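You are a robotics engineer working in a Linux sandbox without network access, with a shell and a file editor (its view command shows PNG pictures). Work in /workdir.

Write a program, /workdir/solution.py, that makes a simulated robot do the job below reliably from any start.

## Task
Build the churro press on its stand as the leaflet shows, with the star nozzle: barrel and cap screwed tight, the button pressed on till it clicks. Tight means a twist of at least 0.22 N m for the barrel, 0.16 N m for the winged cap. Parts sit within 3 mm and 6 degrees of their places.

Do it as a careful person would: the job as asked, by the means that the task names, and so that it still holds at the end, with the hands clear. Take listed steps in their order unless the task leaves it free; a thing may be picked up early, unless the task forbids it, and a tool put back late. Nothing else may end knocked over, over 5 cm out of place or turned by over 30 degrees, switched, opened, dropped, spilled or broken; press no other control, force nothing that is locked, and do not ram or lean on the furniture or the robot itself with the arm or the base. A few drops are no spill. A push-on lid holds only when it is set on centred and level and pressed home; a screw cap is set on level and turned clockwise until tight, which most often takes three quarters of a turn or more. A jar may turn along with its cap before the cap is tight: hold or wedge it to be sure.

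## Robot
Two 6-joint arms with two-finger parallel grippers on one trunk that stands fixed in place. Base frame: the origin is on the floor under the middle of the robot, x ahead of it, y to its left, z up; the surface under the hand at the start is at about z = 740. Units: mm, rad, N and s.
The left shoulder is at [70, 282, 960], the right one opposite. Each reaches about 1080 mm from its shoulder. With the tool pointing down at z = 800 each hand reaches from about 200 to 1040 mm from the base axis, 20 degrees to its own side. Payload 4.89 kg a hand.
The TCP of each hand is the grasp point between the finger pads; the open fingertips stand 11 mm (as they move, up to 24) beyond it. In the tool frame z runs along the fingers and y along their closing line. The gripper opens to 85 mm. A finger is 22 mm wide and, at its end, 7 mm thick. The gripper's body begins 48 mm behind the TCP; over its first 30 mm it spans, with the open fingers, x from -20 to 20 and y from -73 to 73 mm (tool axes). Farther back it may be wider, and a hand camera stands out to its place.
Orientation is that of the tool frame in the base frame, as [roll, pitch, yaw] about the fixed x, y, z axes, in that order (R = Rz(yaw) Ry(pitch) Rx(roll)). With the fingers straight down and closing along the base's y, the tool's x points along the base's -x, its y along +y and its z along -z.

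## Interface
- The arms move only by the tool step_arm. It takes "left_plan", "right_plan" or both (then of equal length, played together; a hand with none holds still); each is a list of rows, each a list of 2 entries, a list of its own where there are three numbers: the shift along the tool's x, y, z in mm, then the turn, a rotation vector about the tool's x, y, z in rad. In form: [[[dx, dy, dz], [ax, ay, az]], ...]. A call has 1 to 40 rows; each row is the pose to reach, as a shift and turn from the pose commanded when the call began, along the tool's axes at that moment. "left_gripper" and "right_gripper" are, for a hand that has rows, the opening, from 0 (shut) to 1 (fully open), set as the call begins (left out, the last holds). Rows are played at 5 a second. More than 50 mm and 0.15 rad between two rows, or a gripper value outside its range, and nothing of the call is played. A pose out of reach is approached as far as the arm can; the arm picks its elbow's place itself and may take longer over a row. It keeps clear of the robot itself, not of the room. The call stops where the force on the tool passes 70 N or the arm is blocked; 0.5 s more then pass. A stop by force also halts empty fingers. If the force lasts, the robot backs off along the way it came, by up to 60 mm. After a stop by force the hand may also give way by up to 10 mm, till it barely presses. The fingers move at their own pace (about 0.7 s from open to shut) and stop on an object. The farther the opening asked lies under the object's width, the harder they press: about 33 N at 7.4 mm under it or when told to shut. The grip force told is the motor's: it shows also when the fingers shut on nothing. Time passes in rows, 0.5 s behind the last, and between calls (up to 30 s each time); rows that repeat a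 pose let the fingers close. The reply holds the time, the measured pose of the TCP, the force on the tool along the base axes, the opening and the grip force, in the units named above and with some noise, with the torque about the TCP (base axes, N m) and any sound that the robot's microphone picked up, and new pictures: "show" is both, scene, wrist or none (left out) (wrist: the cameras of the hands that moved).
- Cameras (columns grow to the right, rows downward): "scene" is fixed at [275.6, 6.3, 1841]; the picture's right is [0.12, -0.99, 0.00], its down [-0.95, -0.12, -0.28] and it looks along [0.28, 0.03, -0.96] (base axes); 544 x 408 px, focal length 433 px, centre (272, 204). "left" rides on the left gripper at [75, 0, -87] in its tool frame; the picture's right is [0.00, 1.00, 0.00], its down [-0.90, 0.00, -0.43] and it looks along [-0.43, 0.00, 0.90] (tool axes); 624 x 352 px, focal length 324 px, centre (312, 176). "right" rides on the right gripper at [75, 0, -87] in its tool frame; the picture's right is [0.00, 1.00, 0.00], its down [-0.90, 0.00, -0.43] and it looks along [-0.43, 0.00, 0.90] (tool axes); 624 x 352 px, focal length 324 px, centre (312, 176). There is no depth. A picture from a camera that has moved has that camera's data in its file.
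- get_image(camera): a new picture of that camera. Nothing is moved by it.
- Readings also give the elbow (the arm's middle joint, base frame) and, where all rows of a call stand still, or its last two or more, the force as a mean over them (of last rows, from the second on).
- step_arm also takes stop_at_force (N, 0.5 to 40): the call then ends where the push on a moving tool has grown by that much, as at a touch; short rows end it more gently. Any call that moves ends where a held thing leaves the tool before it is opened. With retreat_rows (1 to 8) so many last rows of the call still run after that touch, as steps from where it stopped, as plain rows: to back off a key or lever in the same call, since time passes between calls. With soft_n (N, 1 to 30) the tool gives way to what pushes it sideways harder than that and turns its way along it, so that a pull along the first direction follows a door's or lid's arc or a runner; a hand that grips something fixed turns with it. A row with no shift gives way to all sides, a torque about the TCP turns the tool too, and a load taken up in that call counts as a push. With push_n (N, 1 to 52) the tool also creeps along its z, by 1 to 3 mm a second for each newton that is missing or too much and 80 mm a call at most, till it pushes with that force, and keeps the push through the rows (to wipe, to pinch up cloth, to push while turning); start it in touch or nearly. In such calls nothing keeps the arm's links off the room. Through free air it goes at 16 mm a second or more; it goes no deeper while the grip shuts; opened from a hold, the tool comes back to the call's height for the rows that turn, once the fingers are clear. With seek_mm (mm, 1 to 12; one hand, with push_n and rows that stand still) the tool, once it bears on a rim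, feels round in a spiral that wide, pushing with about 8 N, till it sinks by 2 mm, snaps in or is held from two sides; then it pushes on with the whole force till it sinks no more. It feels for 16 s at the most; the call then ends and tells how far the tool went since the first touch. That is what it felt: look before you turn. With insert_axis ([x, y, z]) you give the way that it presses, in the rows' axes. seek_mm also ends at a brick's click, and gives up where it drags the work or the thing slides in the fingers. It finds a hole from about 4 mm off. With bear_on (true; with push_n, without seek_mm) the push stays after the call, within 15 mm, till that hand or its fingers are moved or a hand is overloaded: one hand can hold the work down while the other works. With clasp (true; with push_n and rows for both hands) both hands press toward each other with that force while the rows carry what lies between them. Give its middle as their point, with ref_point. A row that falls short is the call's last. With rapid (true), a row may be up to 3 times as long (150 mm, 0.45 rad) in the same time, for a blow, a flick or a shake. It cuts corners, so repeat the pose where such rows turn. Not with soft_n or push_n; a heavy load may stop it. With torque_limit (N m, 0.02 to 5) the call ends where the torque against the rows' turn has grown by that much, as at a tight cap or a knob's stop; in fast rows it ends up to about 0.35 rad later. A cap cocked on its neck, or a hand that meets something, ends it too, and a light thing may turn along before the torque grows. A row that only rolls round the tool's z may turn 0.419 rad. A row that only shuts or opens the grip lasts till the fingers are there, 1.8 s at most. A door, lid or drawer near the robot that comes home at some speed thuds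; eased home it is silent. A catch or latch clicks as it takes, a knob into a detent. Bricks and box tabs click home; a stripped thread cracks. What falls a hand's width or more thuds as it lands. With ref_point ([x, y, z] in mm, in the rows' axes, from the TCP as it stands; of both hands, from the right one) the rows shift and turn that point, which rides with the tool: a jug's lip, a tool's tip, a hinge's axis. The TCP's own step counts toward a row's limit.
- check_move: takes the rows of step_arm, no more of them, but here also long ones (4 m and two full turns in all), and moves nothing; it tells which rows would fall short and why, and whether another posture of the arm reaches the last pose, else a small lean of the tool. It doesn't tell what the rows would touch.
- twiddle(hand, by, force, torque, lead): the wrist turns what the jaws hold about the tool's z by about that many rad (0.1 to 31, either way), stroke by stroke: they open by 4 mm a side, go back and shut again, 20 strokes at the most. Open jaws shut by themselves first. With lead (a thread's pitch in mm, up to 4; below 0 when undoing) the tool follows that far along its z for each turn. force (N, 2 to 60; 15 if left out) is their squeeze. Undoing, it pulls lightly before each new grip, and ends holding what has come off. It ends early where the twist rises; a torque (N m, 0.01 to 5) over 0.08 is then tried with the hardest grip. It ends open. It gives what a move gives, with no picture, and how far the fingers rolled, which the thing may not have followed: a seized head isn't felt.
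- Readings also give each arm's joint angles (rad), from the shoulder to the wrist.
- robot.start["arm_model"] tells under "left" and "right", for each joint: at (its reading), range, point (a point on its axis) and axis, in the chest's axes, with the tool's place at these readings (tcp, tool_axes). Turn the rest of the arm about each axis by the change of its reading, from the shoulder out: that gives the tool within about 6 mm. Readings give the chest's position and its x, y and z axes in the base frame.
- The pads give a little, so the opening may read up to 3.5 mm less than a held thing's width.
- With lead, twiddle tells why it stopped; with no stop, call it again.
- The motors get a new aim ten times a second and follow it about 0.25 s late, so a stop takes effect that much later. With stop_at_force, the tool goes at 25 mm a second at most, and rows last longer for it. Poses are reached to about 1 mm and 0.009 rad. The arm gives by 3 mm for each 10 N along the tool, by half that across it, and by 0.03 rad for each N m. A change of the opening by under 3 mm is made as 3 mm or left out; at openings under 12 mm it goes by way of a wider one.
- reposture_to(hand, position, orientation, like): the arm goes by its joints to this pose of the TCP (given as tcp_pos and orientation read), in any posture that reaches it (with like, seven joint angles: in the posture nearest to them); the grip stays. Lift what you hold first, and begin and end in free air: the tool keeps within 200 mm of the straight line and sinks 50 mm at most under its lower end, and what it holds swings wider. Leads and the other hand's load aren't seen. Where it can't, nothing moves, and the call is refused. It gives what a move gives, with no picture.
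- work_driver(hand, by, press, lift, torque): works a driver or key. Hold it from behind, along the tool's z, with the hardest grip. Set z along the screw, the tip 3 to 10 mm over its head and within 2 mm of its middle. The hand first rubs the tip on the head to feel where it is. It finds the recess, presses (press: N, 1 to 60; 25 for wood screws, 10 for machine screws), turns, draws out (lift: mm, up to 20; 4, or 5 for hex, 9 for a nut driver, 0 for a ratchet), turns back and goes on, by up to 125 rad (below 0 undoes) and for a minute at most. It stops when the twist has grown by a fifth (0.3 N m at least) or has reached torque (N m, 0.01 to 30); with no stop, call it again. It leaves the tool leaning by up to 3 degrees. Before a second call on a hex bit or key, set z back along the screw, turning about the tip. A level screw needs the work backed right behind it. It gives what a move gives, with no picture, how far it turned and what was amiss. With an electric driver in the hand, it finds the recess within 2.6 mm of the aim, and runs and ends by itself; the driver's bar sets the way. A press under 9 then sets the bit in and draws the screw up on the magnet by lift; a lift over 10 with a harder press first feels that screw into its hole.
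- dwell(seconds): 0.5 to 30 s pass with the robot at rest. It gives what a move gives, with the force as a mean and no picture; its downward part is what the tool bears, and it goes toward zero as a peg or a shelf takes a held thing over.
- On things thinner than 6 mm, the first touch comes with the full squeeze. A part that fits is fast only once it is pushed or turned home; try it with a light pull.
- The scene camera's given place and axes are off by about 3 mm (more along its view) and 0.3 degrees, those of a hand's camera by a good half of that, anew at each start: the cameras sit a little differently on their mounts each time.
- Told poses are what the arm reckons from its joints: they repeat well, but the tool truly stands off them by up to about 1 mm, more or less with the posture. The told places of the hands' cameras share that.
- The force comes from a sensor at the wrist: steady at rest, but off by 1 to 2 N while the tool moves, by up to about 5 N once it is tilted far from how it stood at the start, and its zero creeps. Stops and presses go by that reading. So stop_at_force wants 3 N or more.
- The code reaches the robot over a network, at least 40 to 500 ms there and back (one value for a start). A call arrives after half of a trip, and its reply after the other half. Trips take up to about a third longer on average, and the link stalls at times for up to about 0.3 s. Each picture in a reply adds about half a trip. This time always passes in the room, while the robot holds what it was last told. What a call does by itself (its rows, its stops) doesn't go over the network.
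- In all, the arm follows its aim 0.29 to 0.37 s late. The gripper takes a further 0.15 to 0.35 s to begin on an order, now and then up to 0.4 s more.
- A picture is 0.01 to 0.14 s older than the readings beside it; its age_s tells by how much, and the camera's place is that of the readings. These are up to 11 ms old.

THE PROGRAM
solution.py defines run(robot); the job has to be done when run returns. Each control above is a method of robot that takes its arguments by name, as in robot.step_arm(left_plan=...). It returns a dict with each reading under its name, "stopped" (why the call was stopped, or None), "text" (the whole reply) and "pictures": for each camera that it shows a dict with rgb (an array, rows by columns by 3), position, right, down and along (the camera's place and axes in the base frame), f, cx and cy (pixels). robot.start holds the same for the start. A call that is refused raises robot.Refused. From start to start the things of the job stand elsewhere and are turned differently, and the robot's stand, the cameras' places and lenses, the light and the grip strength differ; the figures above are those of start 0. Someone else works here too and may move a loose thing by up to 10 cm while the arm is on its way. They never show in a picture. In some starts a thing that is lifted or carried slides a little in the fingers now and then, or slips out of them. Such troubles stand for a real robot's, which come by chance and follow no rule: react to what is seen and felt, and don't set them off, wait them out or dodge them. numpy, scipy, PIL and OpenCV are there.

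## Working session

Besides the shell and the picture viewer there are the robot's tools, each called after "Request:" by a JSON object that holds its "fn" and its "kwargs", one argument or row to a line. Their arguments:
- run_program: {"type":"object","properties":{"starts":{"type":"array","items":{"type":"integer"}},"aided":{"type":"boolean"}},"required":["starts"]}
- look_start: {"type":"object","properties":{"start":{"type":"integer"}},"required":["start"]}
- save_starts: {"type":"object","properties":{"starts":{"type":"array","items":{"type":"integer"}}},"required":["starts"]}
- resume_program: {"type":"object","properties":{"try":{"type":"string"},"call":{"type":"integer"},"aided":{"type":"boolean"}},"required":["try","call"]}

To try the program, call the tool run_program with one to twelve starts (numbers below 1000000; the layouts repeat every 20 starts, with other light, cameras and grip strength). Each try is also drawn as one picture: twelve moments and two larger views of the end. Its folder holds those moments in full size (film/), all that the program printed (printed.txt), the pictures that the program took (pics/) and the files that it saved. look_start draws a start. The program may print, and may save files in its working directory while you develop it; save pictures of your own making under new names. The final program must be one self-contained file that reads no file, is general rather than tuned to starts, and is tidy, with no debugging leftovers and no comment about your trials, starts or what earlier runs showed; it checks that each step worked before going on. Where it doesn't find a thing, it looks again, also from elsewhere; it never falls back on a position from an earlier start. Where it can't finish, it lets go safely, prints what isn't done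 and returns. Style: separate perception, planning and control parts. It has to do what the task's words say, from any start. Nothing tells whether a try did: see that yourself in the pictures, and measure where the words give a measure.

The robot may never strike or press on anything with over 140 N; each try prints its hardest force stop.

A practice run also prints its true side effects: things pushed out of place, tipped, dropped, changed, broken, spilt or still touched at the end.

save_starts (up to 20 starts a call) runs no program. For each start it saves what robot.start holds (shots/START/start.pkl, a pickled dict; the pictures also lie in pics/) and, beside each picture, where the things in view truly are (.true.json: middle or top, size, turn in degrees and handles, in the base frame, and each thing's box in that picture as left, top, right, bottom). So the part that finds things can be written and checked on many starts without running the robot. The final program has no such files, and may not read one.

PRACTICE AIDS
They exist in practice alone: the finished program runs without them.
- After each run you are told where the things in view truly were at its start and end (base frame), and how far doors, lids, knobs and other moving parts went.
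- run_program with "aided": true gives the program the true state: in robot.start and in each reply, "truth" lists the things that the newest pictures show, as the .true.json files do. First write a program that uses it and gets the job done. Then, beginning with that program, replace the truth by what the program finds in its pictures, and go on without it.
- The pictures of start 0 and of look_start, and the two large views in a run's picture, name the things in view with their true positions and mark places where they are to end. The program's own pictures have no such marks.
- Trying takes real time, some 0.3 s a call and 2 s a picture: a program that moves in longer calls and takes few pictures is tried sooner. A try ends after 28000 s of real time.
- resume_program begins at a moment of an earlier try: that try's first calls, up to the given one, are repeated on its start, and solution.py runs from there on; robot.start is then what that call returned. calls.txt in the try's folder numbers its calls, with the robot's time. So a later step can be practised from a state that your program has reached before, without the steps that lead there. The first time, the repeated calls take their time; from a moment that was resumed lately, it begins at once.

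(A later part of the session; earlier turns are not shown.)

```bash
cd /workdir && cat src/p3b_plan.py
```

```text
class Terrain:
    """The height of whatever stands on each square millimetre, things being widened by a margin."""
    CORNER, SIZE = np.array([-100, -900]), (1800, 1500)

    def __init__(self, things, table, margin):
        self.heights = np.full(self.SIZE, table, np.float32)
        layers = [layer for part, pose in things for solid in part.solids
                  for layer in self.layers(place(pose, solid.corners), 1 if abs(pose[2, 2]) > 0.99 else 8)]
        for top, outline in sorted(layers, key=lambda layer: layer[0]):
            hull = cv2.convexHull(np.rint(outline - self.CORNER).astype(np.int32))
            cv2.fillConvexPoly(self.heights, hull, top)
            cv2.polylines(self.heights, [hull], True, top, 2 * margin)

    @staticmethod
    def layers(corners, count):
        """A convex body as level slabs, each a top height and the outline of all above its floor."""
        levels = np.linspace(corners[:, 2].min() - 1e-3, corners[:, 2].max(), count + 1)
        for floor, top in zip(levels, levels[1:]):
            above, below = corners[corners[:, 2] > floor], corners[corners[:, 2] <= floor][:, None]
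            cuts = above + (below - above) * ((above[:, 2] - floor) / (above[:, 2] - below[..., 2]))[..., None]
            yield float(top), np.vstack([above, cuts.reshape(-1, 3)])[:, :2]

    def level_off(self, level):
        """Take all that is lower than a level, or barely higher, for a floor at that level."""
        self.heights[self.heights < level + 3] = level
        return self

    def under(self, points):
        x, y = np.moveaxis(np.rint(points[..., :2] - self.CORNER).astype(int), -1, 0)
        return self.heights[y.clip(0, self.SIZE[0] - 1), x.clip(0, self.SIZE[1] - 1)]

    def headroom(self, points):
        """For each set of points, how far it could sink before it met something."""
        return (points[..., 2] - self.under(points)).min(-1)


def piece_skin(corners, spacing=8.0):
    """Points over the surface of a piece of the hand."""
    box = corners[[0, 1, 3, 2, 4, 5, 7, 6]].reshape(2, 2, 2, 3)
    counts = [int(np.linalg.norm(np.diff(box, axis=k), axis=-1).max() / spacing) + 2 for k in range(3)]
    shares = np.array(list(product(*(np.linspace(0, 1, count) for count in counts))))
    shares = shares[((shares == 0) | (shares == 1)).any(1)]
    return np.einsum("ni,nj,nk,ijkd->nd", *(np.column_stack([1 - s, s]) for s in shares.T), box)


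@lru_cache(maxsize=None)
def hand_points(gap):
    """Points over the whole hand, up to the wrist, in the tool frame."""
    shaft = [Round(45, z, z + 1).rim(0, 24)[0] for z in range(-190, -99, 15)]
    return np.vstack([*map(piece_skin, finger_pieces(gap) + body_pieces()), *shaft])


BALL = 62 * unit(np.array([p for p in product(np.linspace(-1, 1, 5), repeat=3) if max(np.abs(p)) == 1 and p[2] <= 0]))


def arm_points(kinematics, tools, riding):
    """For each tool pose, the points that ride with the tool and the underside of wrist and forearm."""
    (elbow, first, second, third), _ = kinematics.joints(tools)
    middles = np.stack([(elbow + first) / 2, (elbow + 3 * first) / 4, first, (first + second) / 2, second, third], 1)
    return np.concatenate([riding @ tools[:, :3, :3].transpose(0, 2, 1) + tools[:, None, :3, 3],
                           (middles[:, :, None] + BALL).reshape(len(tools), -1, 3)], 1)


@dataclass(frozen=True)
class Hold:
    """A way for the pads to close on a part."""
    width: float  # of the part between the pads
    height: float  # of the spot on the part's axis that comes between them
    bite: float  # how far the fingertips go beyond that spot
    lean: float = 180  # how far the hand may lean from the part's axis, in degrees
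    step: float = 15  # between the directions in which they may close, in degrees
    phase: float = 0  # of the first of those directions, from the part's y
    aside: float = 0  # from the axis to the middle between the pads
    play: float = 14  # by which the fingers are opened more than the width

    @property
    def opening(self):
        return min(self.width + self.play, FULL_GAP)

    def grasps(self):
        """All poses of the tool in the part's frame that give this hold."""
        swings = [s for s in range(-180, 180, 15) if abs(s) <= self.lean]
        tip = turn(Y * np.pi) @ shift(Z * (self.bite - fingertip(self.width)))
        return np.array([turn(Z * spin * DEG) @ shift([0, self.aside, self.height]) @ turn(Y * swing * DEG) @ tip
                         for spin in np.arange(self.phase, self.phase + 360, self.step) for swing in swings])


# The hold by which each part is set into the press, and the height over its seat at which the
# hand's way down ends: on the start of a thread or of the catch, or with the fingers on the ring.
FITTING = {
    RING: (Hold(56, 20, 7, lean=0, step=60, phase=30), 0),
    STAR: (Hold(46, 10, 8.7, lean=0), 22.7),
    SEAL: (Hold(8.8, 5, 4, lean=0, aside=18.3, play=7.2), 13),
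    BARREL: (Hold(47, 105, 10, lean=0), 7.5),
    PLUNGER: (Hold(12, 152, 10, lean=45, play=24), 0),
    CAP: (Hold(55, 15, 8, lean=0, step=180), 6),
    HANDLE: (Hold(23.6, 11, 8, lean=0, step=180), 0),
    BUTTON: (Hold(24, 12, 8, lean=0), 1.5)}
# The holds by which a part is brought nearer or turned the right way up.
HANDLING = {
    STAND: [Hold(70.3, 26, 7, lean=0, step=60, phase=30), Hold(70.3, 27, 5, lean=30, step=60, phase=30)],
    RING: [Hold(56, 16, 7, step=60, phase=30), Hold(64.7, 14, 5, step=60), Hold(56, 24, 7, step=60, phase=30)],
    STAR: [Hold(46, 9, 7), Hold(46, 9, 4), Hold(46, 10, 2)],
    SEAL: [Hold(8.8, 5, 4, lean=15, aside=18.3, play=7.2)],
    BARREL: [Hold(47, 85, 11), Hold(47, 45, 11), Hold(47, 105, 10)],
    PLUNGER: [Hold(12, 100, 3, play=24), Hold(12, 152, 10, play=24)],
    CAP: [Hold(55, 14, 5, step=180, phase=phase) for phase in (0, -30, 30)],
    HANDLE: [Hold(23.6, 13, 4, step=180)],
    BUTTON: [Hold(24, 12, 3), Hold(24, 4, 3)]}


@dataclass
class Transfer:
    """A plan to take a part with one arm and to bring it to a pose."""
    part: Part
    side: str
    hold: Hold
    grasp: np.ndarray
    goal: np.ndarray
    into_press: bool
    mishaps: int = 0


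class Planner:
    """Chooses arms, grasps, free spots and paths from what the scene holds."""
    CRUISE = 290.0  # height of an empty hand's TCP over the table
    HOVER = 22.0

    def __init__(self, scene, kinematics):
        self.scene, self.kinematics = scene, kinematics

    def terrain(self, margin, *but):
        return Terrain(self.scene.things(*but), self.scene.table, margin)

    def station(self, x, y, heading):
        """A pose high over the table, the camera looking down and along the heading."""
        return upright([x, y, self.scene.table + 360], heading) @ turn(Y * np.pi)

    def lookout(self, side, point):
        """A pose at cruising height from which the camera looks at a point of the table."""
        kinematics = self.kinematics[side]
        outward = unit((point - kinematics.base) * [1, 1, 0])
        for back in range(105, 600, 20):
            spot = (point - back * outward) * [1, 1, 0] + Z * (self.scene.table + self.CRUISE)
            pose = kinematics.pose(spot, -Z, 0.0)
            if kinematics.reaches(pose):
                return pose
        return kinematics.pose(point * [1, 1, 0] + Z * (self.scene.table + self.CRUISE), -Z, np.pi / 2)

    def nearest_arm(self, point):
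        return min(self.kinematics, key=lambda side: np.linalg.norm(self.kinematics[side].base - point))

    def serves(self, side, point, height):
        kinematics = self.kinematics[side]
        return kinematics.reaches(kinematics.pose(np.array([*point[:2], self.scene.table + height]), -Z, 0.0))

    def builders(self, point):
        """The arms that can work on a press that stands at a point."""
        return [side for side in self.kinematics if self.serves(side, point, 300)]

    def route(self, side, start, goal, gap, load=None):
        """Poses from start to goal, or None. An empty hand goes high; a load is kept low.

        A load is a part and its pose in the hand.
        """
        kinematics, table, riding = self.kinematics[side], self.scene.table, hand_points(round(gap))
        if load:
            riding = np.vstack([riding, place(load[1], np.vstack([load[0].corners, load[0].skin]))])
        terrain = self.terrain(18, load and load[0])
        shunned = np.array([pose[:2, 3] for part, pose in self.scene.things() if part in BYSTANDERS] or [[0, 0]])

        def over_everything(detour, floor):
            via = shift(detour) @ kinematics.blend(start, goal, 0.5)
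            path = np.array([start, *kinematics.between(start, via, 25, 0.14), *kinematics.between(via, goal, 25, 0.14)])
            need = path[:, 2, 3] - terrain.headroom(arm_points(kinematics, path, riding)) + (14 if load else 20)
            need[[0, -1]] = np.maximum(need[[0, -1]], (start[2, 3], goal[2, 3]))
            need = ndimage.maximum_filter1d(np.maximum(need, floor), 3)
            path[:, 2, 3] = np.minimum(np.maximum.accumulate(need), np.maximum.accumulate(need[::-1])[::-1])
            return path

        def risk(path):
            """The length of a path, weighed by how far a load would fall and by what it might hit."""
            near = np.linalg.norm(path[1:, None, :2, 3] - shunned, axis=2).min(1) < 80
            return np.linalg.norm(np.diff(path[:, :3, 3], axis=0), axis=1) @ (1 + (path[1:, 2, 3] - table) / 40 + 4 * near)

        detours = [np.zeros(3)] + [place(turn(Z * k * np.pi / 4), X * far) for far in (80, 160) for k in range(8)]
        floors = [table] if load else table + self.CRUISE - np.arange(0, 300, 40)
        paths = (over_everything(detour, floor) for floor in floors for detour in detours)
        paths = (path for path in paths if kinematics.joints(path)[1].all())
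        path = min(paths, key=risk, default=None) if load else next(paths, None)
        return None if path is None else [*path, goal]

    def clear(self, side, terrain, part, pose, tool, hold):
        """Whether the open hand can come straight down to this tool pose round a part, and shut."""
        riding = np.vstack([hand_points(round(gap)) for gap in (hold.opening, hold.width)])
        if terrain.headroom(arm_points(self.kinematics[side], tool[None], riding))[0] < 1.0:
            return False
        way_down = place(tool, hand_points(round(hold.opening))) + np.arange(0, 200, 8)[:, None, None] * Z
        return part.distance(place(inverse(pose), way_down)).min() > 1.0

    def look_pose(self, part, pose, tool, hold):
        """The tool pose, raised until the open fingertips are clear above the part."""
        top = place(pose, part.corners)[:, 2].max()
        return raised(tool, max(top + self.HOVER - place(tool, Z * fingertip(hold.opening))[2], self.HOVER))

    def viewpoint(self, side, part, pose, tool, hold):
        """A pose back along the tool's axis from a grasp, where the hand can open wide and see the part."""
        kinematics, above = self.kinematics[side], self.look_pose(part, pose, tool, hold)
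        back = tool @ shift(Z * (above[2, 3] - tool[2, 3]) / tool[2, 2])
        for spot in (back, above):
            headroom = self.terrain(6).headroom(arm_points(kinematics, spot[None], hand_points(round(FULL_GAP))))[0]
            spot = raised(spot, max(0, 8 - headroom))
            if kinematics.reaches(spot):
                break
        return spot

    def transfer(self, part, holds, goals, into_press=False, sides=None):
        """The cheapest way to take a part and bring it to one of the goals, or None."""
        pose, goals, options = self.scene.poses[part], np.array(goals), []
        hover = self.scene.top() + self.HOVER - goals[0, 2, 3] if into_press else 40.0
        for side, hold in product(sides or self.kinematics, holds):
            kinematics, grasps = self.kinematics[side], hold.grasps()
            looks = np.array([self.look_pose(part, pose, pick, hold) for pick in pose @ grasps])
            pick_cost = self.strain(kinematics, pose @ grasps) + self.strain(kinematics, looks)
            grasps, pick_cost = grasps[np.isfinite(pick_cost)], pick_cost[np.isfinite(pick_cost)]
            picks, puts = pose @ grasps, goals[:, None] @ grasps
            overhead = raised(puts, hover)
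            cost = pick_cost + self.strain(kinematics, puts) + self.strain(kinematics, overhead)
            if into_press:
                cost += 0.3 * self.strain(kinematics, self.beside(kinematics, overhead))
            cost += np.linalg.norm(puts[..., :3, 3] - picks[:, :3, 3], axis=-1) / 60 + 0.2 * holds.index(hold)
            cost += 0.5 * np.abs(kinematics.twist(puts) - kinematics.twist(picks))
            cost += np.linalg.norm(pose[:3, 3] - kinematics.base) / 200
            options += [(cost[g, k], side, hold, k, grasps[k], goals[g]) for g, k in np.argwhere(np.isfinite(cost))]
        there, pickable = self.terrain(3, part), {}
        here = self.terrain(3, part).level_off(place(pose, part.corners)[:, 2].min() - 0.5)
        for _, side, hold, k, grasp, goal in sorted(options, key=lambda option: option[0])[:4000]:
            if (side, hold, k) not in pickable:
                pickable[side, hold, k] = self.clear(side, here, part, pose, pose @ grasp, hold)
            if pickable[side, hold, k] and self.clear(side, there, part, goal, goal @ grasp, hold):
                return Transfer(part, side, hold, grasp, goal, into_press)
        return None

    @staticmethod
    def beside(kinematics, tools):
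        """Tool poses moved aside so that the camera sees past a held part to what was under it."""
        across, moved = tools[..., :3, 1] * [1, 1, 0], tools.copy()
        inward = np.where((across * (kinematics.base - tools[..., :3, 3])).sum(-1, keepdims=True) > 0, across, -across)
        moved[..., :3, 3] += 45 * unit(np.cross(across, Z)) + 35 * inward
        return moved

    @staticmethod
    def strain(kinematics, tools):
        """How awkward each tool pose is for an arm; infinite where it won't do."""
        reached = kinematics.joints(tools.reshape(-1, 4, 4))[1].reshape(tools.shape[:-2])
        lean = np.arccos(np.clip(-tools[..., 2, 2], -1, 1))
        fair = reached & (lean < 52 * DEG) & (np.abs(tools[..., 2, 1]) < 0.3)
        return np.where(fair, 3 * lean ** 2 + 2 * np.abs(tools[..., 2, 1]) + 0.02 * kinematics.twist(tools) ** 4, np.inf)

    def fitting(self, part):
        """A transfer of a part straight into the press."""
        (hold, entry), seat = FITTING[part], self.scene.seat(part)
        step = part.period if part in KEYED else 15 * DEG
        goals = [raised(seat, entry + 6) @ turn(Z * yaw) for yaw in np.arange(0, 2 * np.pi - 0.01, step)]
        return self.transfer(part, [hold], goals, True, self.builders(seat[:3, 3]))

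    def free_spots(self, part, radius, wanted):
        """Free spots of the table that pass a test, those nearest to the part first."""
        terrain, here = self.terrain(radius, part), place(self.scene.poses[part], part.middle)
        offsets = np.array(list(product(np.arange(-700, 701, 20), repeat=2)))
        spots = np.column_stack([here[:2] + offsets, np.full(len(offsets), self.scene.table)])
        spots = spots[(terrain.under(spots) < self.scene.table + 1) & (spots[:, 0] > 380) & (np.abs(spots[:, 1]) < 380)]
        return filter(wanted, spots[np.argsort(np.linalg.norm(spots - here, axis=1))])

    def relay(self, part):
        """A transfer of a part to a handy spot of the table, the right way up or nearer to it."""
        builders, tilt = self.builders(self.scene.poses[STAND][:3, 3]), tilt_of(self.scene.poses[part])
        for rest in sorted((rest for rest in part.rests if tilt_of(rest) < tilt + 0.5), key=tilt_of):
            rest = part.resting(shift(-place(rest, part.middle)) @ rest)
            radius = int(np.linalg.norm(place(rest, part.corners)[:, :2], axis=1).max()) + 40
            spots = self.free_spots(part, radius, lambda spot: any(self.serves(side, spot, 380) for side in builders))
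            spins = np.arange(0, np.pi, part.period or 30 * DEG) if abs(rest[2, 2]) < 0.5 else [0]
            goals = [upright(spot + 4 * Z, yaw) @ rest @ turn(Z * spin) for spot in islice(spots, 0, 60, 6)
                     for yaw in np.arange(24) * 15 * DEG for spin in spins]
            plan = self.transfer(part, HANDLING[part], goals) if goals else None
            if plan:
                return plan
        return None

    def way_out(self, plan, in_hand):
        """The transfer, changed so that it ends on a free spot of the table."""
        part, kinematics = plan.part, self.kinematics[plan.side]
        rest = part.resting(shift(-place(plan.goal, part.middle)) @ plan.goal)
        spots = self.free_spots(part, int(part.radius) + 40, lambda spot: self.serves(plan.side, spot, 380))
        goals = (upright(spot + 4 * Z, yaw) @ rest for spot in spots for yaw in np.array([0, 1, -1, 2]) * np.pi / 2)
        goal = next((goal for goal in goals if kinematics.reaches(goal @ inverse(in_hand))), plan.goal)
        return Transfer(part, plan.side, plan.hold, plan.grasp, goal, False)

    def stand_move(self):
        """A transfer of the stand, unturned, to the nearest spot where the press can be built."""
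        pose = self.scene.poses[STAND]
        spots = self.free_spots(STAND, 85, lambda spot: any(self.serves(side, spot, 325) for side in self.kinematics))
        goals = [upright(spot + 2 * Z, yaw_of(pose)) for spot in islice(spots, 40)]
        return self.transfer(STAND, HANDLING[STAND], goals) if goals else None

    def room_to_turn(self, side, part, tool, sense):
        """How far a hand can turn about a part on the press, anticlockwise (1) or clockwise (-1)."""
        kinematics, axis = self.kinematics[side], self.scene.seat(part)[:3, 3]
        tools = np.array([nudged(tool, np.r_[0, 0, 0, Z * sense * k * 5 * DEG], axis) for k in range(1, 72)])
        riding = hand_points(round(FITTING[part][0].opening))
        headroom = self.terrain(10, part, *self.scene.built).headroom(arm_points(kinematics, tools, riding))
        return 5 * DEG * np.argmin(np.append(kinematics.joints(tools)[1] & (headroom > 10), False))
```

```bash
cd /workdir && cat src/p1_shapes.py src/p2a_view.py
```

```text
"""Build the churro press on its stand, in the order of the leaflet.

Units are mm, rad, N and N m. A pose is a 4 x 4 matrix. The frame of a part has its origin in
the middle of the part's underside and its z pointing up, as the part sits in the finished press.

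The file has five sections: shapes, perception, planning, control and the job itself.
"""
from contextlib import suppress
from dataclasses import dataclass
from functools import lru_cache
from itertools import islice, product

import cv2
import numpy as np
from scipy import ndimage
from scipy.spatial.transform import Rotation

# ======================================================================================
# Shapes: poses, solids, and the models of the parts and of the hand
# ======================================================================================

X, Y, Z = np.eye(3)
DEG = np.pi / 180
TABLE_GUESS = 740.0


def unit(v):
    return v / np.sqrt((v * v).sum(-1, keepdims=True) + 1e-18)


def wrap(angle, period=2 * np.pi):
    return (angle + period / 2) % period - period / 2


def turn(rotvec):
    """The pose that turns about the origin by a rotation vector."""
    pose = np.eye(4)
    pose[:3, :3] = cv2.Rodrigues(np.asarray(rotvec, float))[0]
    return pose


def shift(vector):
    pose = np.eye(4)
    pose[:3, 3] = vector
    return pose


def frame(origin, y_axis, z_axis):
    return np.vstack([np.column_stack([np.cross(y_axis, z_axis), y_axis, z_axis, origin]), [0, 0, 0, 1]])


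def inverse(pose):
    back = np.eye(4)
    back[:3, :3] = pose[:3, :3].T
    back[:3, 3] = -pose[:3, 3] @ pose[:3, :3]
    return back


def place(pose, points):
    return np.asarray(points, float) @ pose[:3, :3].T + pose[:3, 3]


def rotvec_of(pose):
    return Rotation.from_matrix(pose[:3, :3]).as_rotvec()


def yaw_of(pose):
    return np.arctan2(pose[1, 0], pose[0, 0])


def tilt_of(pose):
    return np.arccos(np.clip(pose[2, 2], -1, 1))


def upright(position, yaw=0.0):
    return shift(position) @ turn(Z * yaw)


def raised(pose, height):
    return shift(Z * height) @ pose


def nudged(pose, step, pivot):
    """The pose shifted by step[:3] and turned by step[3:] about the pivot."""
    return shift(pivot + step[:3]) @ turn(step[3:]) @ shift(-pivot) @ pose


def line_samples(a, b, spacing):
    """Points along a line that keep off its ends, with the line's direction at each."""
    count = max(1, int(np.linalg.norm(b - a) / spacing))
    points = a + np.outer((np.arange(count) + 0.5) / count, b - a)
    return points, np.tile(unit(b - a), (count, 1))


def side_and_ends(side, z, low, high):
    """Signed distance from a drawn-out outline, given the distance from that outline."""
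    ends = np.maximum(low - z, z - high)
    return np.where((side > 0) & (ends > 0), np.hypot(side, ends), np.maximum(side, ends))


def nonzero(values):
    return np.where(np.abs(values) < 1e-9, 1e-9, values)


class Round:
    """A cylinder along z or, with another top radius, a cut cone."""

    def __init__(self, radius, low, high, colour=None, top_radius=None):
        self.radii = (radius, radius if top_radius is None else top_radius)
        self.slope = (self.radii[1] - radius) / (high - low)
        self.low, self.high, self.colour = low, high, colour
        self.corners = np.vstack([self.rim(end, 24)[0] for end in (0, 1)])

    def rim(self, end, count):
        a = np.arange(count) * 2 * np.pi / count
        r, z = self.radii[end], (self.low, self.high)[end]
        return (np.column_stack([r * np.cos(a), r * np.sin(a), np.full(count, z)]),
                np.column_stack([-np.sin(a), np.cos(a), np.zeros(count)]))

    def distance(self, p):
        side = np.hypot(p[..., 0], p[..., 1]) - np.interp(p[..., 2], (self.low, self.high), self.radii)
        return side_and_ends(side, p[..., 2], self.low, self.high)

    def side_crossings(self, p, way):
        """How far along each ray it meets the side, were that endless."""
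        radius, growth = self.radii[0] + self.slope * (p[:, 2] - self.low), self.slope * way[:, 2]
        a = nonzero(way[:, 0] ** 2 + way[:, 1] ** 2 - growth ** 2)
        b = (p[:, :2] * way[:, :2]).sum(1) - radius * growth
        root = np.sqrt(np.maximum(b ** 2 - a * (p[:, 0] ** 2 + p[:, 1] ** 2 - radius ** 2), 0))
        return np.column_stack([(-b - root) / a, (-b + root) / a])

    def edges(self, spacing):
        return [self.rim(end, max(16, int(2 * np.pi * self.radii[end] / spacing))) for end in (0, 1)]

    def outline(self, eye, spacing):
        """The two lines along which the side turns away from an eye."""
        reach, radius = np.hypot(eye[0], eye[1]), self.radii[0]
        if reach < radius + 1 or self.slope:
            return []
        angles = np.arctan2(eye[1], eye[0]) + np.array([-1, 1]) * np.arccos(radius / reach)
        feet = radius * np.column_stack([np.cos(angles), np.sin(angles), [0, 0]])
        return [line_samples(f + self.low * Z, f + self.high * Z, spacing) for f in feet]


class Prism:
    """A convex, anticlockwise polygon drawn out along z."""

    def __init__(self, outline, low, high, colour=None):
        self.base = np.column_stack([outline, np.zeros(len(outline))])
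        self.low, self.high, self.colour = low, high, colour
        self.normals = unit(np.cross(np.roll(self.base, -1, 0) - self.base, Z))
        self.offsets = (self.normals * self.base).sum(1)
        self.corners = np.vstack([self.base + low * Z, self.base + high * Z])

    def distance(self, p):
        return side_and_ends((p @ self.normals.T - self.offsets).max(-1), p[..., 2], self.low, self.high)

    def side_crossings(self, p, way):
        """How far along each ray it enters and leaves the sides, were they endless."""
        closing = nonzero(way @ self.normals.T)
        steps = (self.offsets - p @ self.normals.T) / closing
        return np.column_stack([np.where(closing < 0, steps, -1e6).max(1), np.where(closing > 0, steps, 1e6).min(1)])

    def edges(self, spacing):
        low, high = np.split(self.corners, 2)
        pairs = [*zip(low, np.roll(low, 1, 0)), *zip(high, np.roll(high, 1, 0)), *zip(low, high)]
        return [line_samples(a, b, spacing) for a, b in pairs]

    def outline(self, eye, spacing):
        return []


def polygon(sides, across_flats, low, high, colour=None, phase=0.0):
    """A regular prism, one flat of which faces along x."""
    a = phase + (np.arange(sides) + 0.5) * 2 * np.pi / sides
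    radius = across_flats / 2 / np.cos(np.pi / sides)
    return Prism(radius * np.column_stack([np.cos(a), np.sin(a)]), low, high, colour)


def block(length, width, low, high, colour=None, middle=(0, 0)):
    signs = np.array([[1, 1], [-1, 1], [-1, -1], [1, -1]])
    return Prism(signs * [length / 2, width / 2] + middle, low, high, colour)


class Part:
    """A rigid thing: solids less holes. It is looked for by the colour of its first solid.

    `period` is the turn about z after which it looks the same (0 for a round thing). `tips` are
    the turns, besides none, after which it can rest on a level surface.
    """

    def __init__(self, name, solids, holes=(), period=0.0, tips=(), spacing=3.0):
        self.name, self.solids, self.holes = name, solids, holes
        self.period, self.spacing = period, spacing
        self.corners = np.vstack([s.corners for s in solids])
        self.key_corners = np.vstack([s.corners for s in solids if s.colour == solids[0].colour])
        self.middle = (self.corners.min(0) + self.corners.max(0)) / 2
        self.radius = np.linalg.norm(self.corners - self.middle, axis=1).max()
        self.height = self.corners[:, 2].max()
        self.levels = np.unique([(s.low, s.high) for s in (*solids, *holes)])
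        self.rests = [turn(t) for t in (np.zeros(3), *tips)]
        self.edge_points, self.edge_directions = self.on_surface(lambda s: s.edges(spacing))
        self.skin, self.skin_colours = self.skin_samples()

    def resting(self, pose, level=0.0):
        """The pose, raised or lowered until the part's lowest point lies at the level."""
        return raised(pose, level - place(pose, self.corners)[:, 2].min())

    def distance(self, p):
        """Signed distance of points in the part's frame from its surface."""
        d = np.min([s.distance(p) for s in self.solids], 0)
        for hole in self.holes:
            d = np.maximum(d, -hole.distance(p))
        return d

    def on_surface(self, samples_of):
        """Samples of every solid and hole, without those that are buried or cut away."""
        points, directions = [np.empty((0, 3))], [np.empty((0, 3))]
        for shape in (*self.solids, *self.holes):
            rivals = self.holes if shape in self.holes else (*self.solids, *self.holes)
            for p, d in samples_of(shape):
                probe = np.column_stack([p[:, :2], np.clip(p[:, 2], shape.low + 0.05, shape.high - 0.05)])
                keep = np.ones(len(p), bool)
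                for rival in rivals:
                    keep &= rival.distance(probe) > -0.01 if rival is not shape else True
                points.append(p[keep])
                directions.append(d[keep])
        points, directions = np.vstack(points), np.vstack(directions)
        once = np.unique(points.round(2), axis=0, return_index=True)[1]
        return points[once], directions[once]

    def skin_samples(self, per_solid=120):
        """Points strewn over the outer surface, with the colour at each."""
        random = np.random.default_rng(0)
        points, colours = [], []
        for solid in self.solids:
            p = random.uniform(solid.corners.min(0) - 1, solid.corners.max(0) + 1, (60000, 3))
            depth = solid.distance(p)
            p = p[(depth > 0) & (depth < 0.3) & (self.distance(p) > 0)]
            for hole in self.holes:
                p = p[hole.distance(p) > 1]
            points.append(p[:per_solid])
            colours += [solid.colour] * len(points[-1])
        return np.vstack(points), np.array(colours)

    def edges_from(self, eye):
        """Points and directions of all edges and outlines, hidden or not, for an eye."""
        points, directions = self.on_surface(lambda s: s.outline(eye, self.spacing))
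        return np.vstack([self.edge_points, points]), np.vstack([self.edge_directions, directions])

    def hides(self, points, eye):
        """Whether the part lies between each point and the eye, all in the part's frame."""
        way, length = unit(eye - points), np.linalg.norm(eye - points, axis=1)[:, None]
        steps = [s.side_crossings(points, way) for s in (*self.solids, *self.holes)]
        steps.append((self.levels - points[:, 2:]) / nonzero(way[:, 2:]))
        steps = np.sort(np.clip(np.hstack(steps), 0, length), 1)
        halfway = (steps[:, 1:] + steps[:, :-1]) / 2
        depth = self.distance(points[:, None] + way[:, None] * halfway[..., None])
        return (depth < -0.05).any(1)


ON_SIDE, OVER = Y * np.pi / 2, Y * np.pi


def nozzle(name, colour, holes, period):
    return Part(name, [Round(23, 0, 10, colour)], holes, period, tips=[ON_SIDE], spacing=2.5)


STAND = Part("stand", [Round(70, 13, 16, "black", 66), Round(70, 0, 13, "black"), polygon(6, 70.3, 16, 26, "black")],
             [polygon(6, 57, 16, 24.5), polygon(6, 60, 24.5, 26)], period=60 * DEG, spacing=4.0)
RING = Part("nozzle ring", [polygon(6, 56, 0, 28, "red")], [Round(24, 4, 28), Round(15, 0, 4)],
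            period=60 * DEG, tips=[OVER, ON_SIDE])
STAR = nozzle("star nozzle", "yellow", [polygon(3, 9.8, 0, 10, phase=a) for a in (0, np.pi)], 60 * DEG)
SEAL = Part("seal", [Round(23, 0, 5, "white")], [Round(17.5, 0, 5)])
BARREL = Part("barrel", [Round(23.5, 101.5, 107.5, "red"), Round(23.5, 0, 101.5, "steel"), Round(23.5, 107.5, 129, "steel")],
              [Round(20.7, 0, 129)], tips=[ON_SIDE, OVER], spacing=4.0)
PLUNGER = Part("plunger", [Round(19.8, 0, 15, "black"), Round(6, 15, 168, "mirror"), Round(4, 168, 191.7, "mirror"),
                           Round(4, 191.7, 193.2, "mirror", 2.8)], tips=[Y * 95 * DEG])
CAP = Part("winged cap", [Round(27.5, 0, 17.7, "red"), block(115.6, 15.6, 10.3, 16.1, "red")],
           [Round(6.5, 13.5, 17.7), Round(24, 0, 13.5)], period=np.pi, tips=[OVER, X * np.pi / 2])
HANDLE = Part("wooden handle", [block(103.3, 23.6, 0, 15.8, "wood")], [Round(4.7, 0, 15.8)],
              period=np.pi, tips=[X * np.pi / 2])
BUTTON = Part("button", [Round(12, 0, 12.3, "black"), Round(12, 12.3, 16, "black", 8)], [Round(4.3, 0, 10)],
              tips=[OVER, ON_SIDE], spacing=1.5)
SEAL_REST = Part("seal rest", [block(68, 12, 0, 12, "wood")], period=np.pi)
ROUND_NOZZLE = nozzle("round nozzle", "green", [Round(6, 0, 10)], 0.0)
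SQUARE_NOZZLE = nozzle("square nozzle", "blue", [polygon(4, 11, 0, 10)], 90 * DEG)

# The leaflet is a board that leans back; its origin is the dark disc of its view from above.
LEAFLET = Part("leaflet", [Round(34, 0, 0.1, "black"), block(420, 300, -2, 0, "white", middle=(-126, 103))],
               period=2 * np.pi, spacing=8.0)
LEAFLET.rests = [turn(X * 60 * DEG)]

PRESS = (STAND, RING, STAR, SEAL, BARREL, PLUNGER, CAP, HANDLE, BUTTON)
BYSTANDERS = (SEAL_REST, ROUND_NOZZLE, SQUARE_NOZZLE)
# Height of each part's underside over the table in the finished press.
SEAT = {STAND: 0, RING: 16, STAR: 20, SEAL: 30, BARREL: 35, PLUNGER: 35, CAP: 153, HANDLE: 203, BUTTON: 219}
# The part whose axis each one is centred on as it goes in.
GOES_ON = {RING: STAND, STAR: RING, SEAL: RING, BARREL: RING, PLUNGER: BARREL, CAP: BARREL, HANDLE: PLUNGER, BUTTON: PLUNGER}
KEYED = (RING, CAP, HANDLE)  # the parts whose turn about that axis matters

FULL_GAP = 85.0
PALM = 48.0  # the gripper's body begins this far behind the TCP


def fingertip(gap):
    """How far the fingertips, which move on an arc, stand beyond the TCP."""
    return np.sqrt(57.15 ** 2 - (gap / 2 - 4.9) ** 2) - 32.5


def finger_pieces(gap):
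    """Convex pieces of the fingers and their links, each as 8 corners in the tool frame."""
    tip, face = fingertip(gap), gap / 2
    sections = [  # half width along x, then the (y, z) corners
        (11, [(face, tip), (face + 7.5, tip), (face + 7.5, tip - 38), (face, tip - 38)]),
        (11, [(face + 7, tip - 6), (face + 14, tip - 6), (face + 14, tip - 42), (face + 7, tip - 42)]),
        (15, [(face + 1, tip - 38), (face + 32, tip - 42), (face + 32, tip - 56), (face + 1, tip - 52)]),
        (20, [(face + 1, tip - 42), (face + 14, tip - 46), (24, -84), (4, -70)]),
        (9, [(face + 18, tip - 44), (face + 32, tip - 44), (68, tip - 100), (40, tip - 100)])]
    return [np.array([(x, side * y, z) for x in (-half, half) for y, z in corners])
            for side in (-1, 1) for half, corners in sections]


def body_pieces():
    """The gripper's body and the camera, in the same form as the finger pieces."""
    sections = [((-20, 20), [(-24, -PALM), (24, -PALM), (43, -100), (-43, -100)]),
                ((62, 99), [(-19, -80), (19, -80), (19, -116), (-19, -116)])]
    return [np.array([(x, y, z) for x in xs for y, z in corners]) for xs, corners in sections]


class FingerEdges:
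    """The sharp, straight edges of the open fingers, which their camera always sees."""
    middle, radius = np.zeros(3), 0.0
    LINES = [((11, 49.42, -25.2), (11, 49.42, 6.9)), ((11, 44.29, -25.2), (11, 44.29, 6.9)),
             ((11, 44.8, -26.19), (11, 48.9, -26.19)), ((11, 44.8, 7.86), (11, 48.9, 7.86)),
             ((-11, 42.81, -14.2), (-11, 42.81, 3.9))]

    def edges_from(self, eye):
        lines = [np.array(line) * [1, side, 1] for line in self.LINES for side in (-1, 1)]
        samples = [line_samples(a, b, np.linalg.norm(b - a) / 16.5) for a, b in lines]
        return tuple(np.vstack(column) for column in zip(*samples))


# ======================================================================================
# Perception: pictures, and the fit of a part's model to them
# ======================================================================================

PAINTS = {  # hue, how far it may be off (both in degrees), and the least saturation
    "red": (-3, 16, 0.25), "wood": (26, 12, 0.25), "yellow": (48, 11, 0.4), "green": (125, 35, 0.2), "blue": (218, 22, 0.35)}


class View:
    """One picture, with its colours given relative to the grey table."""

    def __init__(self, picture, mount, tool=np.eye(4), gap=None):
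        self.tool, self.pose = tool, tool @ mount
        self.eye, self.back = self.pose[:3, 3], inverse(self.pose)
        self.f, self.centre = picture["f"], np.array([picture["cx"], picture["cy"]]) - 0.5
        rgb = cv2.GaussianBlur(np.asarray(picture["rgb"], np.float32), (0, 0), 0.7)
        self.clear = np.zeros(rgb.shape[:2], np.uint8)
        self.clear[2:-2, 2:-2] = 1
        if gap is not None:
            self.mask_gripper(gap)
        self.colour = rgb / self.table_colour(rgb)
        self.slopes = [cv2.Sobel(self.colour, -1, dx, 1 - dx, scale=1 / 8) for dx in (1, 0)]
        self.light = cv2.blur(self.colour.mean(2), (5, 5))
        self.masks = self.colour_masks()

    def mask_gripper(self, gap):
        for piece in finger_pieces(gap) + body_pieces()[:1]:
            self.blot(self.clear, place(self.tool, piece), 4)

    def hull(self, corners):
        return cv2.convexHull(np.clip(self.project(corners), -3000, 3000).astype(np.float32))

    def blot(self, mask, corners, margin):
        """Clear the mask where a convex body is, and a margin of pixels round it."""
        hull = np.round(self.hull(corners)).astype(np.int32)
        cv2.fillConvexPoly(mask, hull, 0)
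        cv2.polylines(mask, [hull], True, 0, 2 * margin)

    def table_colour(self, rgb):
        pixels = rgb[self.clear > 0][::7] + 1
        level = pixels.mean(1)
        bright = pixels[level > np.percentile(level, 40)]
        return np.median(bright / bright.mean(1, keepdims=True), 0) * np.percentile(level, 60)

    def colour_masks(self):
        hue, saturation, _ = cv2.split(cv2.cvtColor(self.colour + 0.01, cv2.COLOR_RGB2HSV))
        masks = {name: (np.abs(wrap(hue - middle, 360)) < span) & (saturation > least)
                 for name, (middle, span, least) in PAINTS.items()}
        grey = self.colour.mean(2)
        coarse = np.where(self.clear > 0, grey, 1.0)[::6, ::6]
        around = cv2.medianBlur(np.clip(coarse * 80, 0, 255).astype(np.uint8), 13).astype(np.float32) / 80
        around = cv2.resize(around, grey.shape[::-1])
        masks["steel"] = saturation < 0.27
        masks["black"] = masks["steel"] & (grey < 0.56 * np.maximum(around, 0.9))
        masks["white"] = masks["steel"] & (grey > 1.17 * np.minimum(around, 1.0))
        masks["bright"] = masks["steel"] & (grey > 1.17 * around)
        masks["mirror"] = np.ones_like(masks["steel"])
        masks["plain"] = (saturation < 0.16) & (grey > 0.55)
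        return masks

    def project(self, points):
        q = place(self.back, points)
        return self.centre + self.f * q[..., :2] / np.maximum(q[..., 2:], 5)

    def on_level(self, pixel, z):
        """Where the ray through a pixel meets a level plane."""
        ray = self.pose[:3, :3] @ np.append((pixel - self.centre) / self.f, 1)
        return self.eye + ray * (z - self.eye[2]) / min(ray[2], -1e-3)

    def at(self, image, pixels):
        """An image's values at the nearest pixels, or at the nearest border."""
        column, row = np.clip(np.round(pixels), 0, np.array(self.clear.shape[::-1]) - 1).astype(int).T
        return image[row, column]

    def shows(self, points, things):
        """Whether each point is in the picture and hidden by neither the gripper nor a thing."""
        shown, eye = self.at(self.clear, self.project(points)) > 0, self.eye
        rays = unit(points - eye)
        for part, pose in things:
            middle = place(pose, part.middle) - eye
            near = shown & (middle @ middle - (rays @ middle) ** 2 < part.radius ** 2)
            if near.any():
                back = inverse(pose)
                shown[near] = ~part.hides(place(back, points[near]), place(back, eye))
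        return shown

    def edge_profiles(self, pixels, normals, span):
        """Offset and contrast of the edge, if any, at each whole step along each normal."""
        steps = np.arange(-span - 1, span + 2)
        grid = (pixels[:, None] + normals[:, None] * steps[:, None]).astype(np.float32)
        gx, gy = (cv2.remap(g, grid[..., 0], grid[..., 1], cv2.INTER_CUBIC) for g in self.slopes)
        nx, ny = normals.T[:, :, None, None].astype(np.float32)
        across, along = (np.sqrt((g * g).sum(2)) for g in (gx * nx + gy * ny, gx * ny - gy * nx))
        before, here, after = across[:, :-2], across[:, 1:-1], across[:, 2:]
        peak = (here >= before) & (here > after)
        offsets = steps[1:-1] + peak * 0.5 * (after - before) / np.maximum(2 * here - before - after, 1e-6)
        light = cv2.remap(self.light, grid[:, 1:-1, 0], grid[:, 1:-1, 1], cv2.INTER_LINEAR)
        return offsets, peak * np.maximum(here - 1.5 * along[:, 1:-1] - 0.008, 0) / (light + 0.2)


class Trace:
    """The edges of a part that one view should show."""
    FAIR_CONTRAST = 0.04

    def __init__(self, part, pose, view, others):
        points, directions = part.edges_from(place(inverse(pose), view.eye))
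        shown = view.shows(place(pose, points), [(part, pose), *others])
        self.view, self.points, self.directions = view, points[shown], directions[shown]

    def profiles(self, pose, span):
        """Each sample's place, the pixels that it moves by per mm, and the edges across it."""
        view, points = self.view, place(pose, self.points)
        pixels = view.project(points)
        tangents = view.project(points + 0.1 * self.directions @ pose[:3, :3].T) - pixels
        normals = unit(tangents) @ np.array([[0, 1], [-1, 0]])
        q = place(view.back, points)
        slopes = np.column_stack([normals, -(normals * q[:, :2]).sum(1) / q[:, 2]]) * view.f / q[:, 2:]
        return points, slopes @ view.pose[:3, :3].T, *view.edge_profiles(pixels, normals, span)

    def match(self, pose, reach):
        """As profiles, but with the offset and the weight of each sample's likeliest edge."""
        points, slopes, offsets, contrast = self.profiles(pose, int(reach + 1.9))
        best = np.arange(len(points)), np.argmax(np.sqrt(contrast) * np.exp(-(offsets / reach) ** 2), 1)
        offsets, contrast = offsets[best], contrast[best]
        return points, slopes, offsets, contrast / (contrast + self.FAIR_CONTRAST) / (1 + (offsets / (0.6 * reach)) ** 2) ** 2


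def traces_of(part, pose, views, others):
    return [t for t in (Trace(part, pose, view, others) for view in views) if len(t.points) > 5]


def vote(part, pose, views, others, freedoms, span=14):
    """The pose, moved by that mix of the freedoms (rows of six) which lays most edges on edges.

    A freedom's length is the most that may be taken of it.
    """
    pivot, rows, votes = place(pose, part.middle), [], []
    for trace in traces_of(part, pose, views, others):
        points, slopes, _, contrast = trace.profiles(pose, span)
        rows.append(motion_rows(points, slopes, pivot) @ np.transpose(freedoms))
        votes.append(ndimage.convolve1d(contrast / (contrast + Trace.FAIR_CONTRAST), [0.6, 1, 0.6], mode="constant"))
    if not rows:
        return pose
    skip = sum(map(len, rows)) // 250 + 1
    rows, votes = np.vstack(rows)[::skip], np.pad(np.vstack(votes)[::skip], ((0, 0), (1, 1)))
    pixels = np.maximum(np.percentile(np.abs(rows), 90, axis=0), 1e-3)
    grids = [np.linspace(-1, 1, 2 * int(min(p, span - 3) / 1.3) + 1) * min(1, (span - 3) / p) * (p > 1.3) for p in pixels]
    mixes = np.stack(np.meshgrid(*grids), -1).reshape(-1, len(grids))
    columns = np.clip(np.rint(mixes @ rows.T).astype(int) + span + 1, 0, 2 * span + 2)
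    tally = votes[np.arange(len(rows)), columns].sum(1) * (1 - 0.03 * (mixes ** 2).sum(1))
    return nudged(pose, mixes[np.argmax(tally)] @ np.array(freedoms), pivot)


def motion_rows(points, slopes, pivot):
    return np.hstack([slopes, np.cross(points - pivot, slopes)])


def fit(part, pose, views, slack, others=(), reaches=(2.5, 2, 1.5, 1, 1, 1), axes=np.eye(3)):
    """The pose near the given one at which the part's edges best lie on those in the views.

    `slack` is how far the pose may be off, as three shifts and three turns along the `axes`.
    `reaches` are the distances, in pixels, over which edges are matched round by round.
    """
    prior = np.kron(np.eye(2), axes.T) / np.array(slack)[:, None]
    moved, traces = np.zeros(6), []
    for count, reach in enumerate(reaches):
        if count % 2 == 0:
            traces = traces_of(part, pose, views, others)
        pivot = place(pose, part.middle)
        matrix, vector = prior.T @ prior, -prior.T @ prior @ moved
        for trace in traces:
            points, slopes, offsets, weight = trace.match(pose, reach)
            rows = motion_rows(points, slopes, pivot)
            matrix += rows.T @ (rows * weight[:, None]) / reach
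            vector += rows.T @ (offsets * weight) / reach
        step = np.linalg.solve(matrix, vector)
        moved += step
        pose = nudged(pose, step[:6], pivot)
    return pose


def told_mount(picture, tool):
    """The camera's pose in the tool frame, as the robot tells it."""
    down, along = unit(np.array(picture["down"])), unit(np.array(picture["along"]))
    return inverse(tool) @ frame(picture["position"], unit(down - along * (down @ along)), along)


def true_mount(pictures, mount):
    """The camera's pose in the tool frame as the open fingers show it, and how well they match."""
    fingers, pose, views = FingerEdges(), np.eye(4), [View(picture, mount) for picture in pictures]
    for _ in range(2):
        pose = vote(fingers, pose, views, (), np.diag([4, 4, 8, 0, 0, 0])[:3], span=24)
    pose = fit(fingers, pose, views, (3, 3, 3, 0.003, 0.003, 0.003), reaches=(3, 2, 2, 1.5, 1, 1, 1, 1))
    return inverse(pose) @ mount, np.mean([t.match(pose, 1)[3].mean() for t in traces_of(fingers, pose, views, ())] or [0])
```

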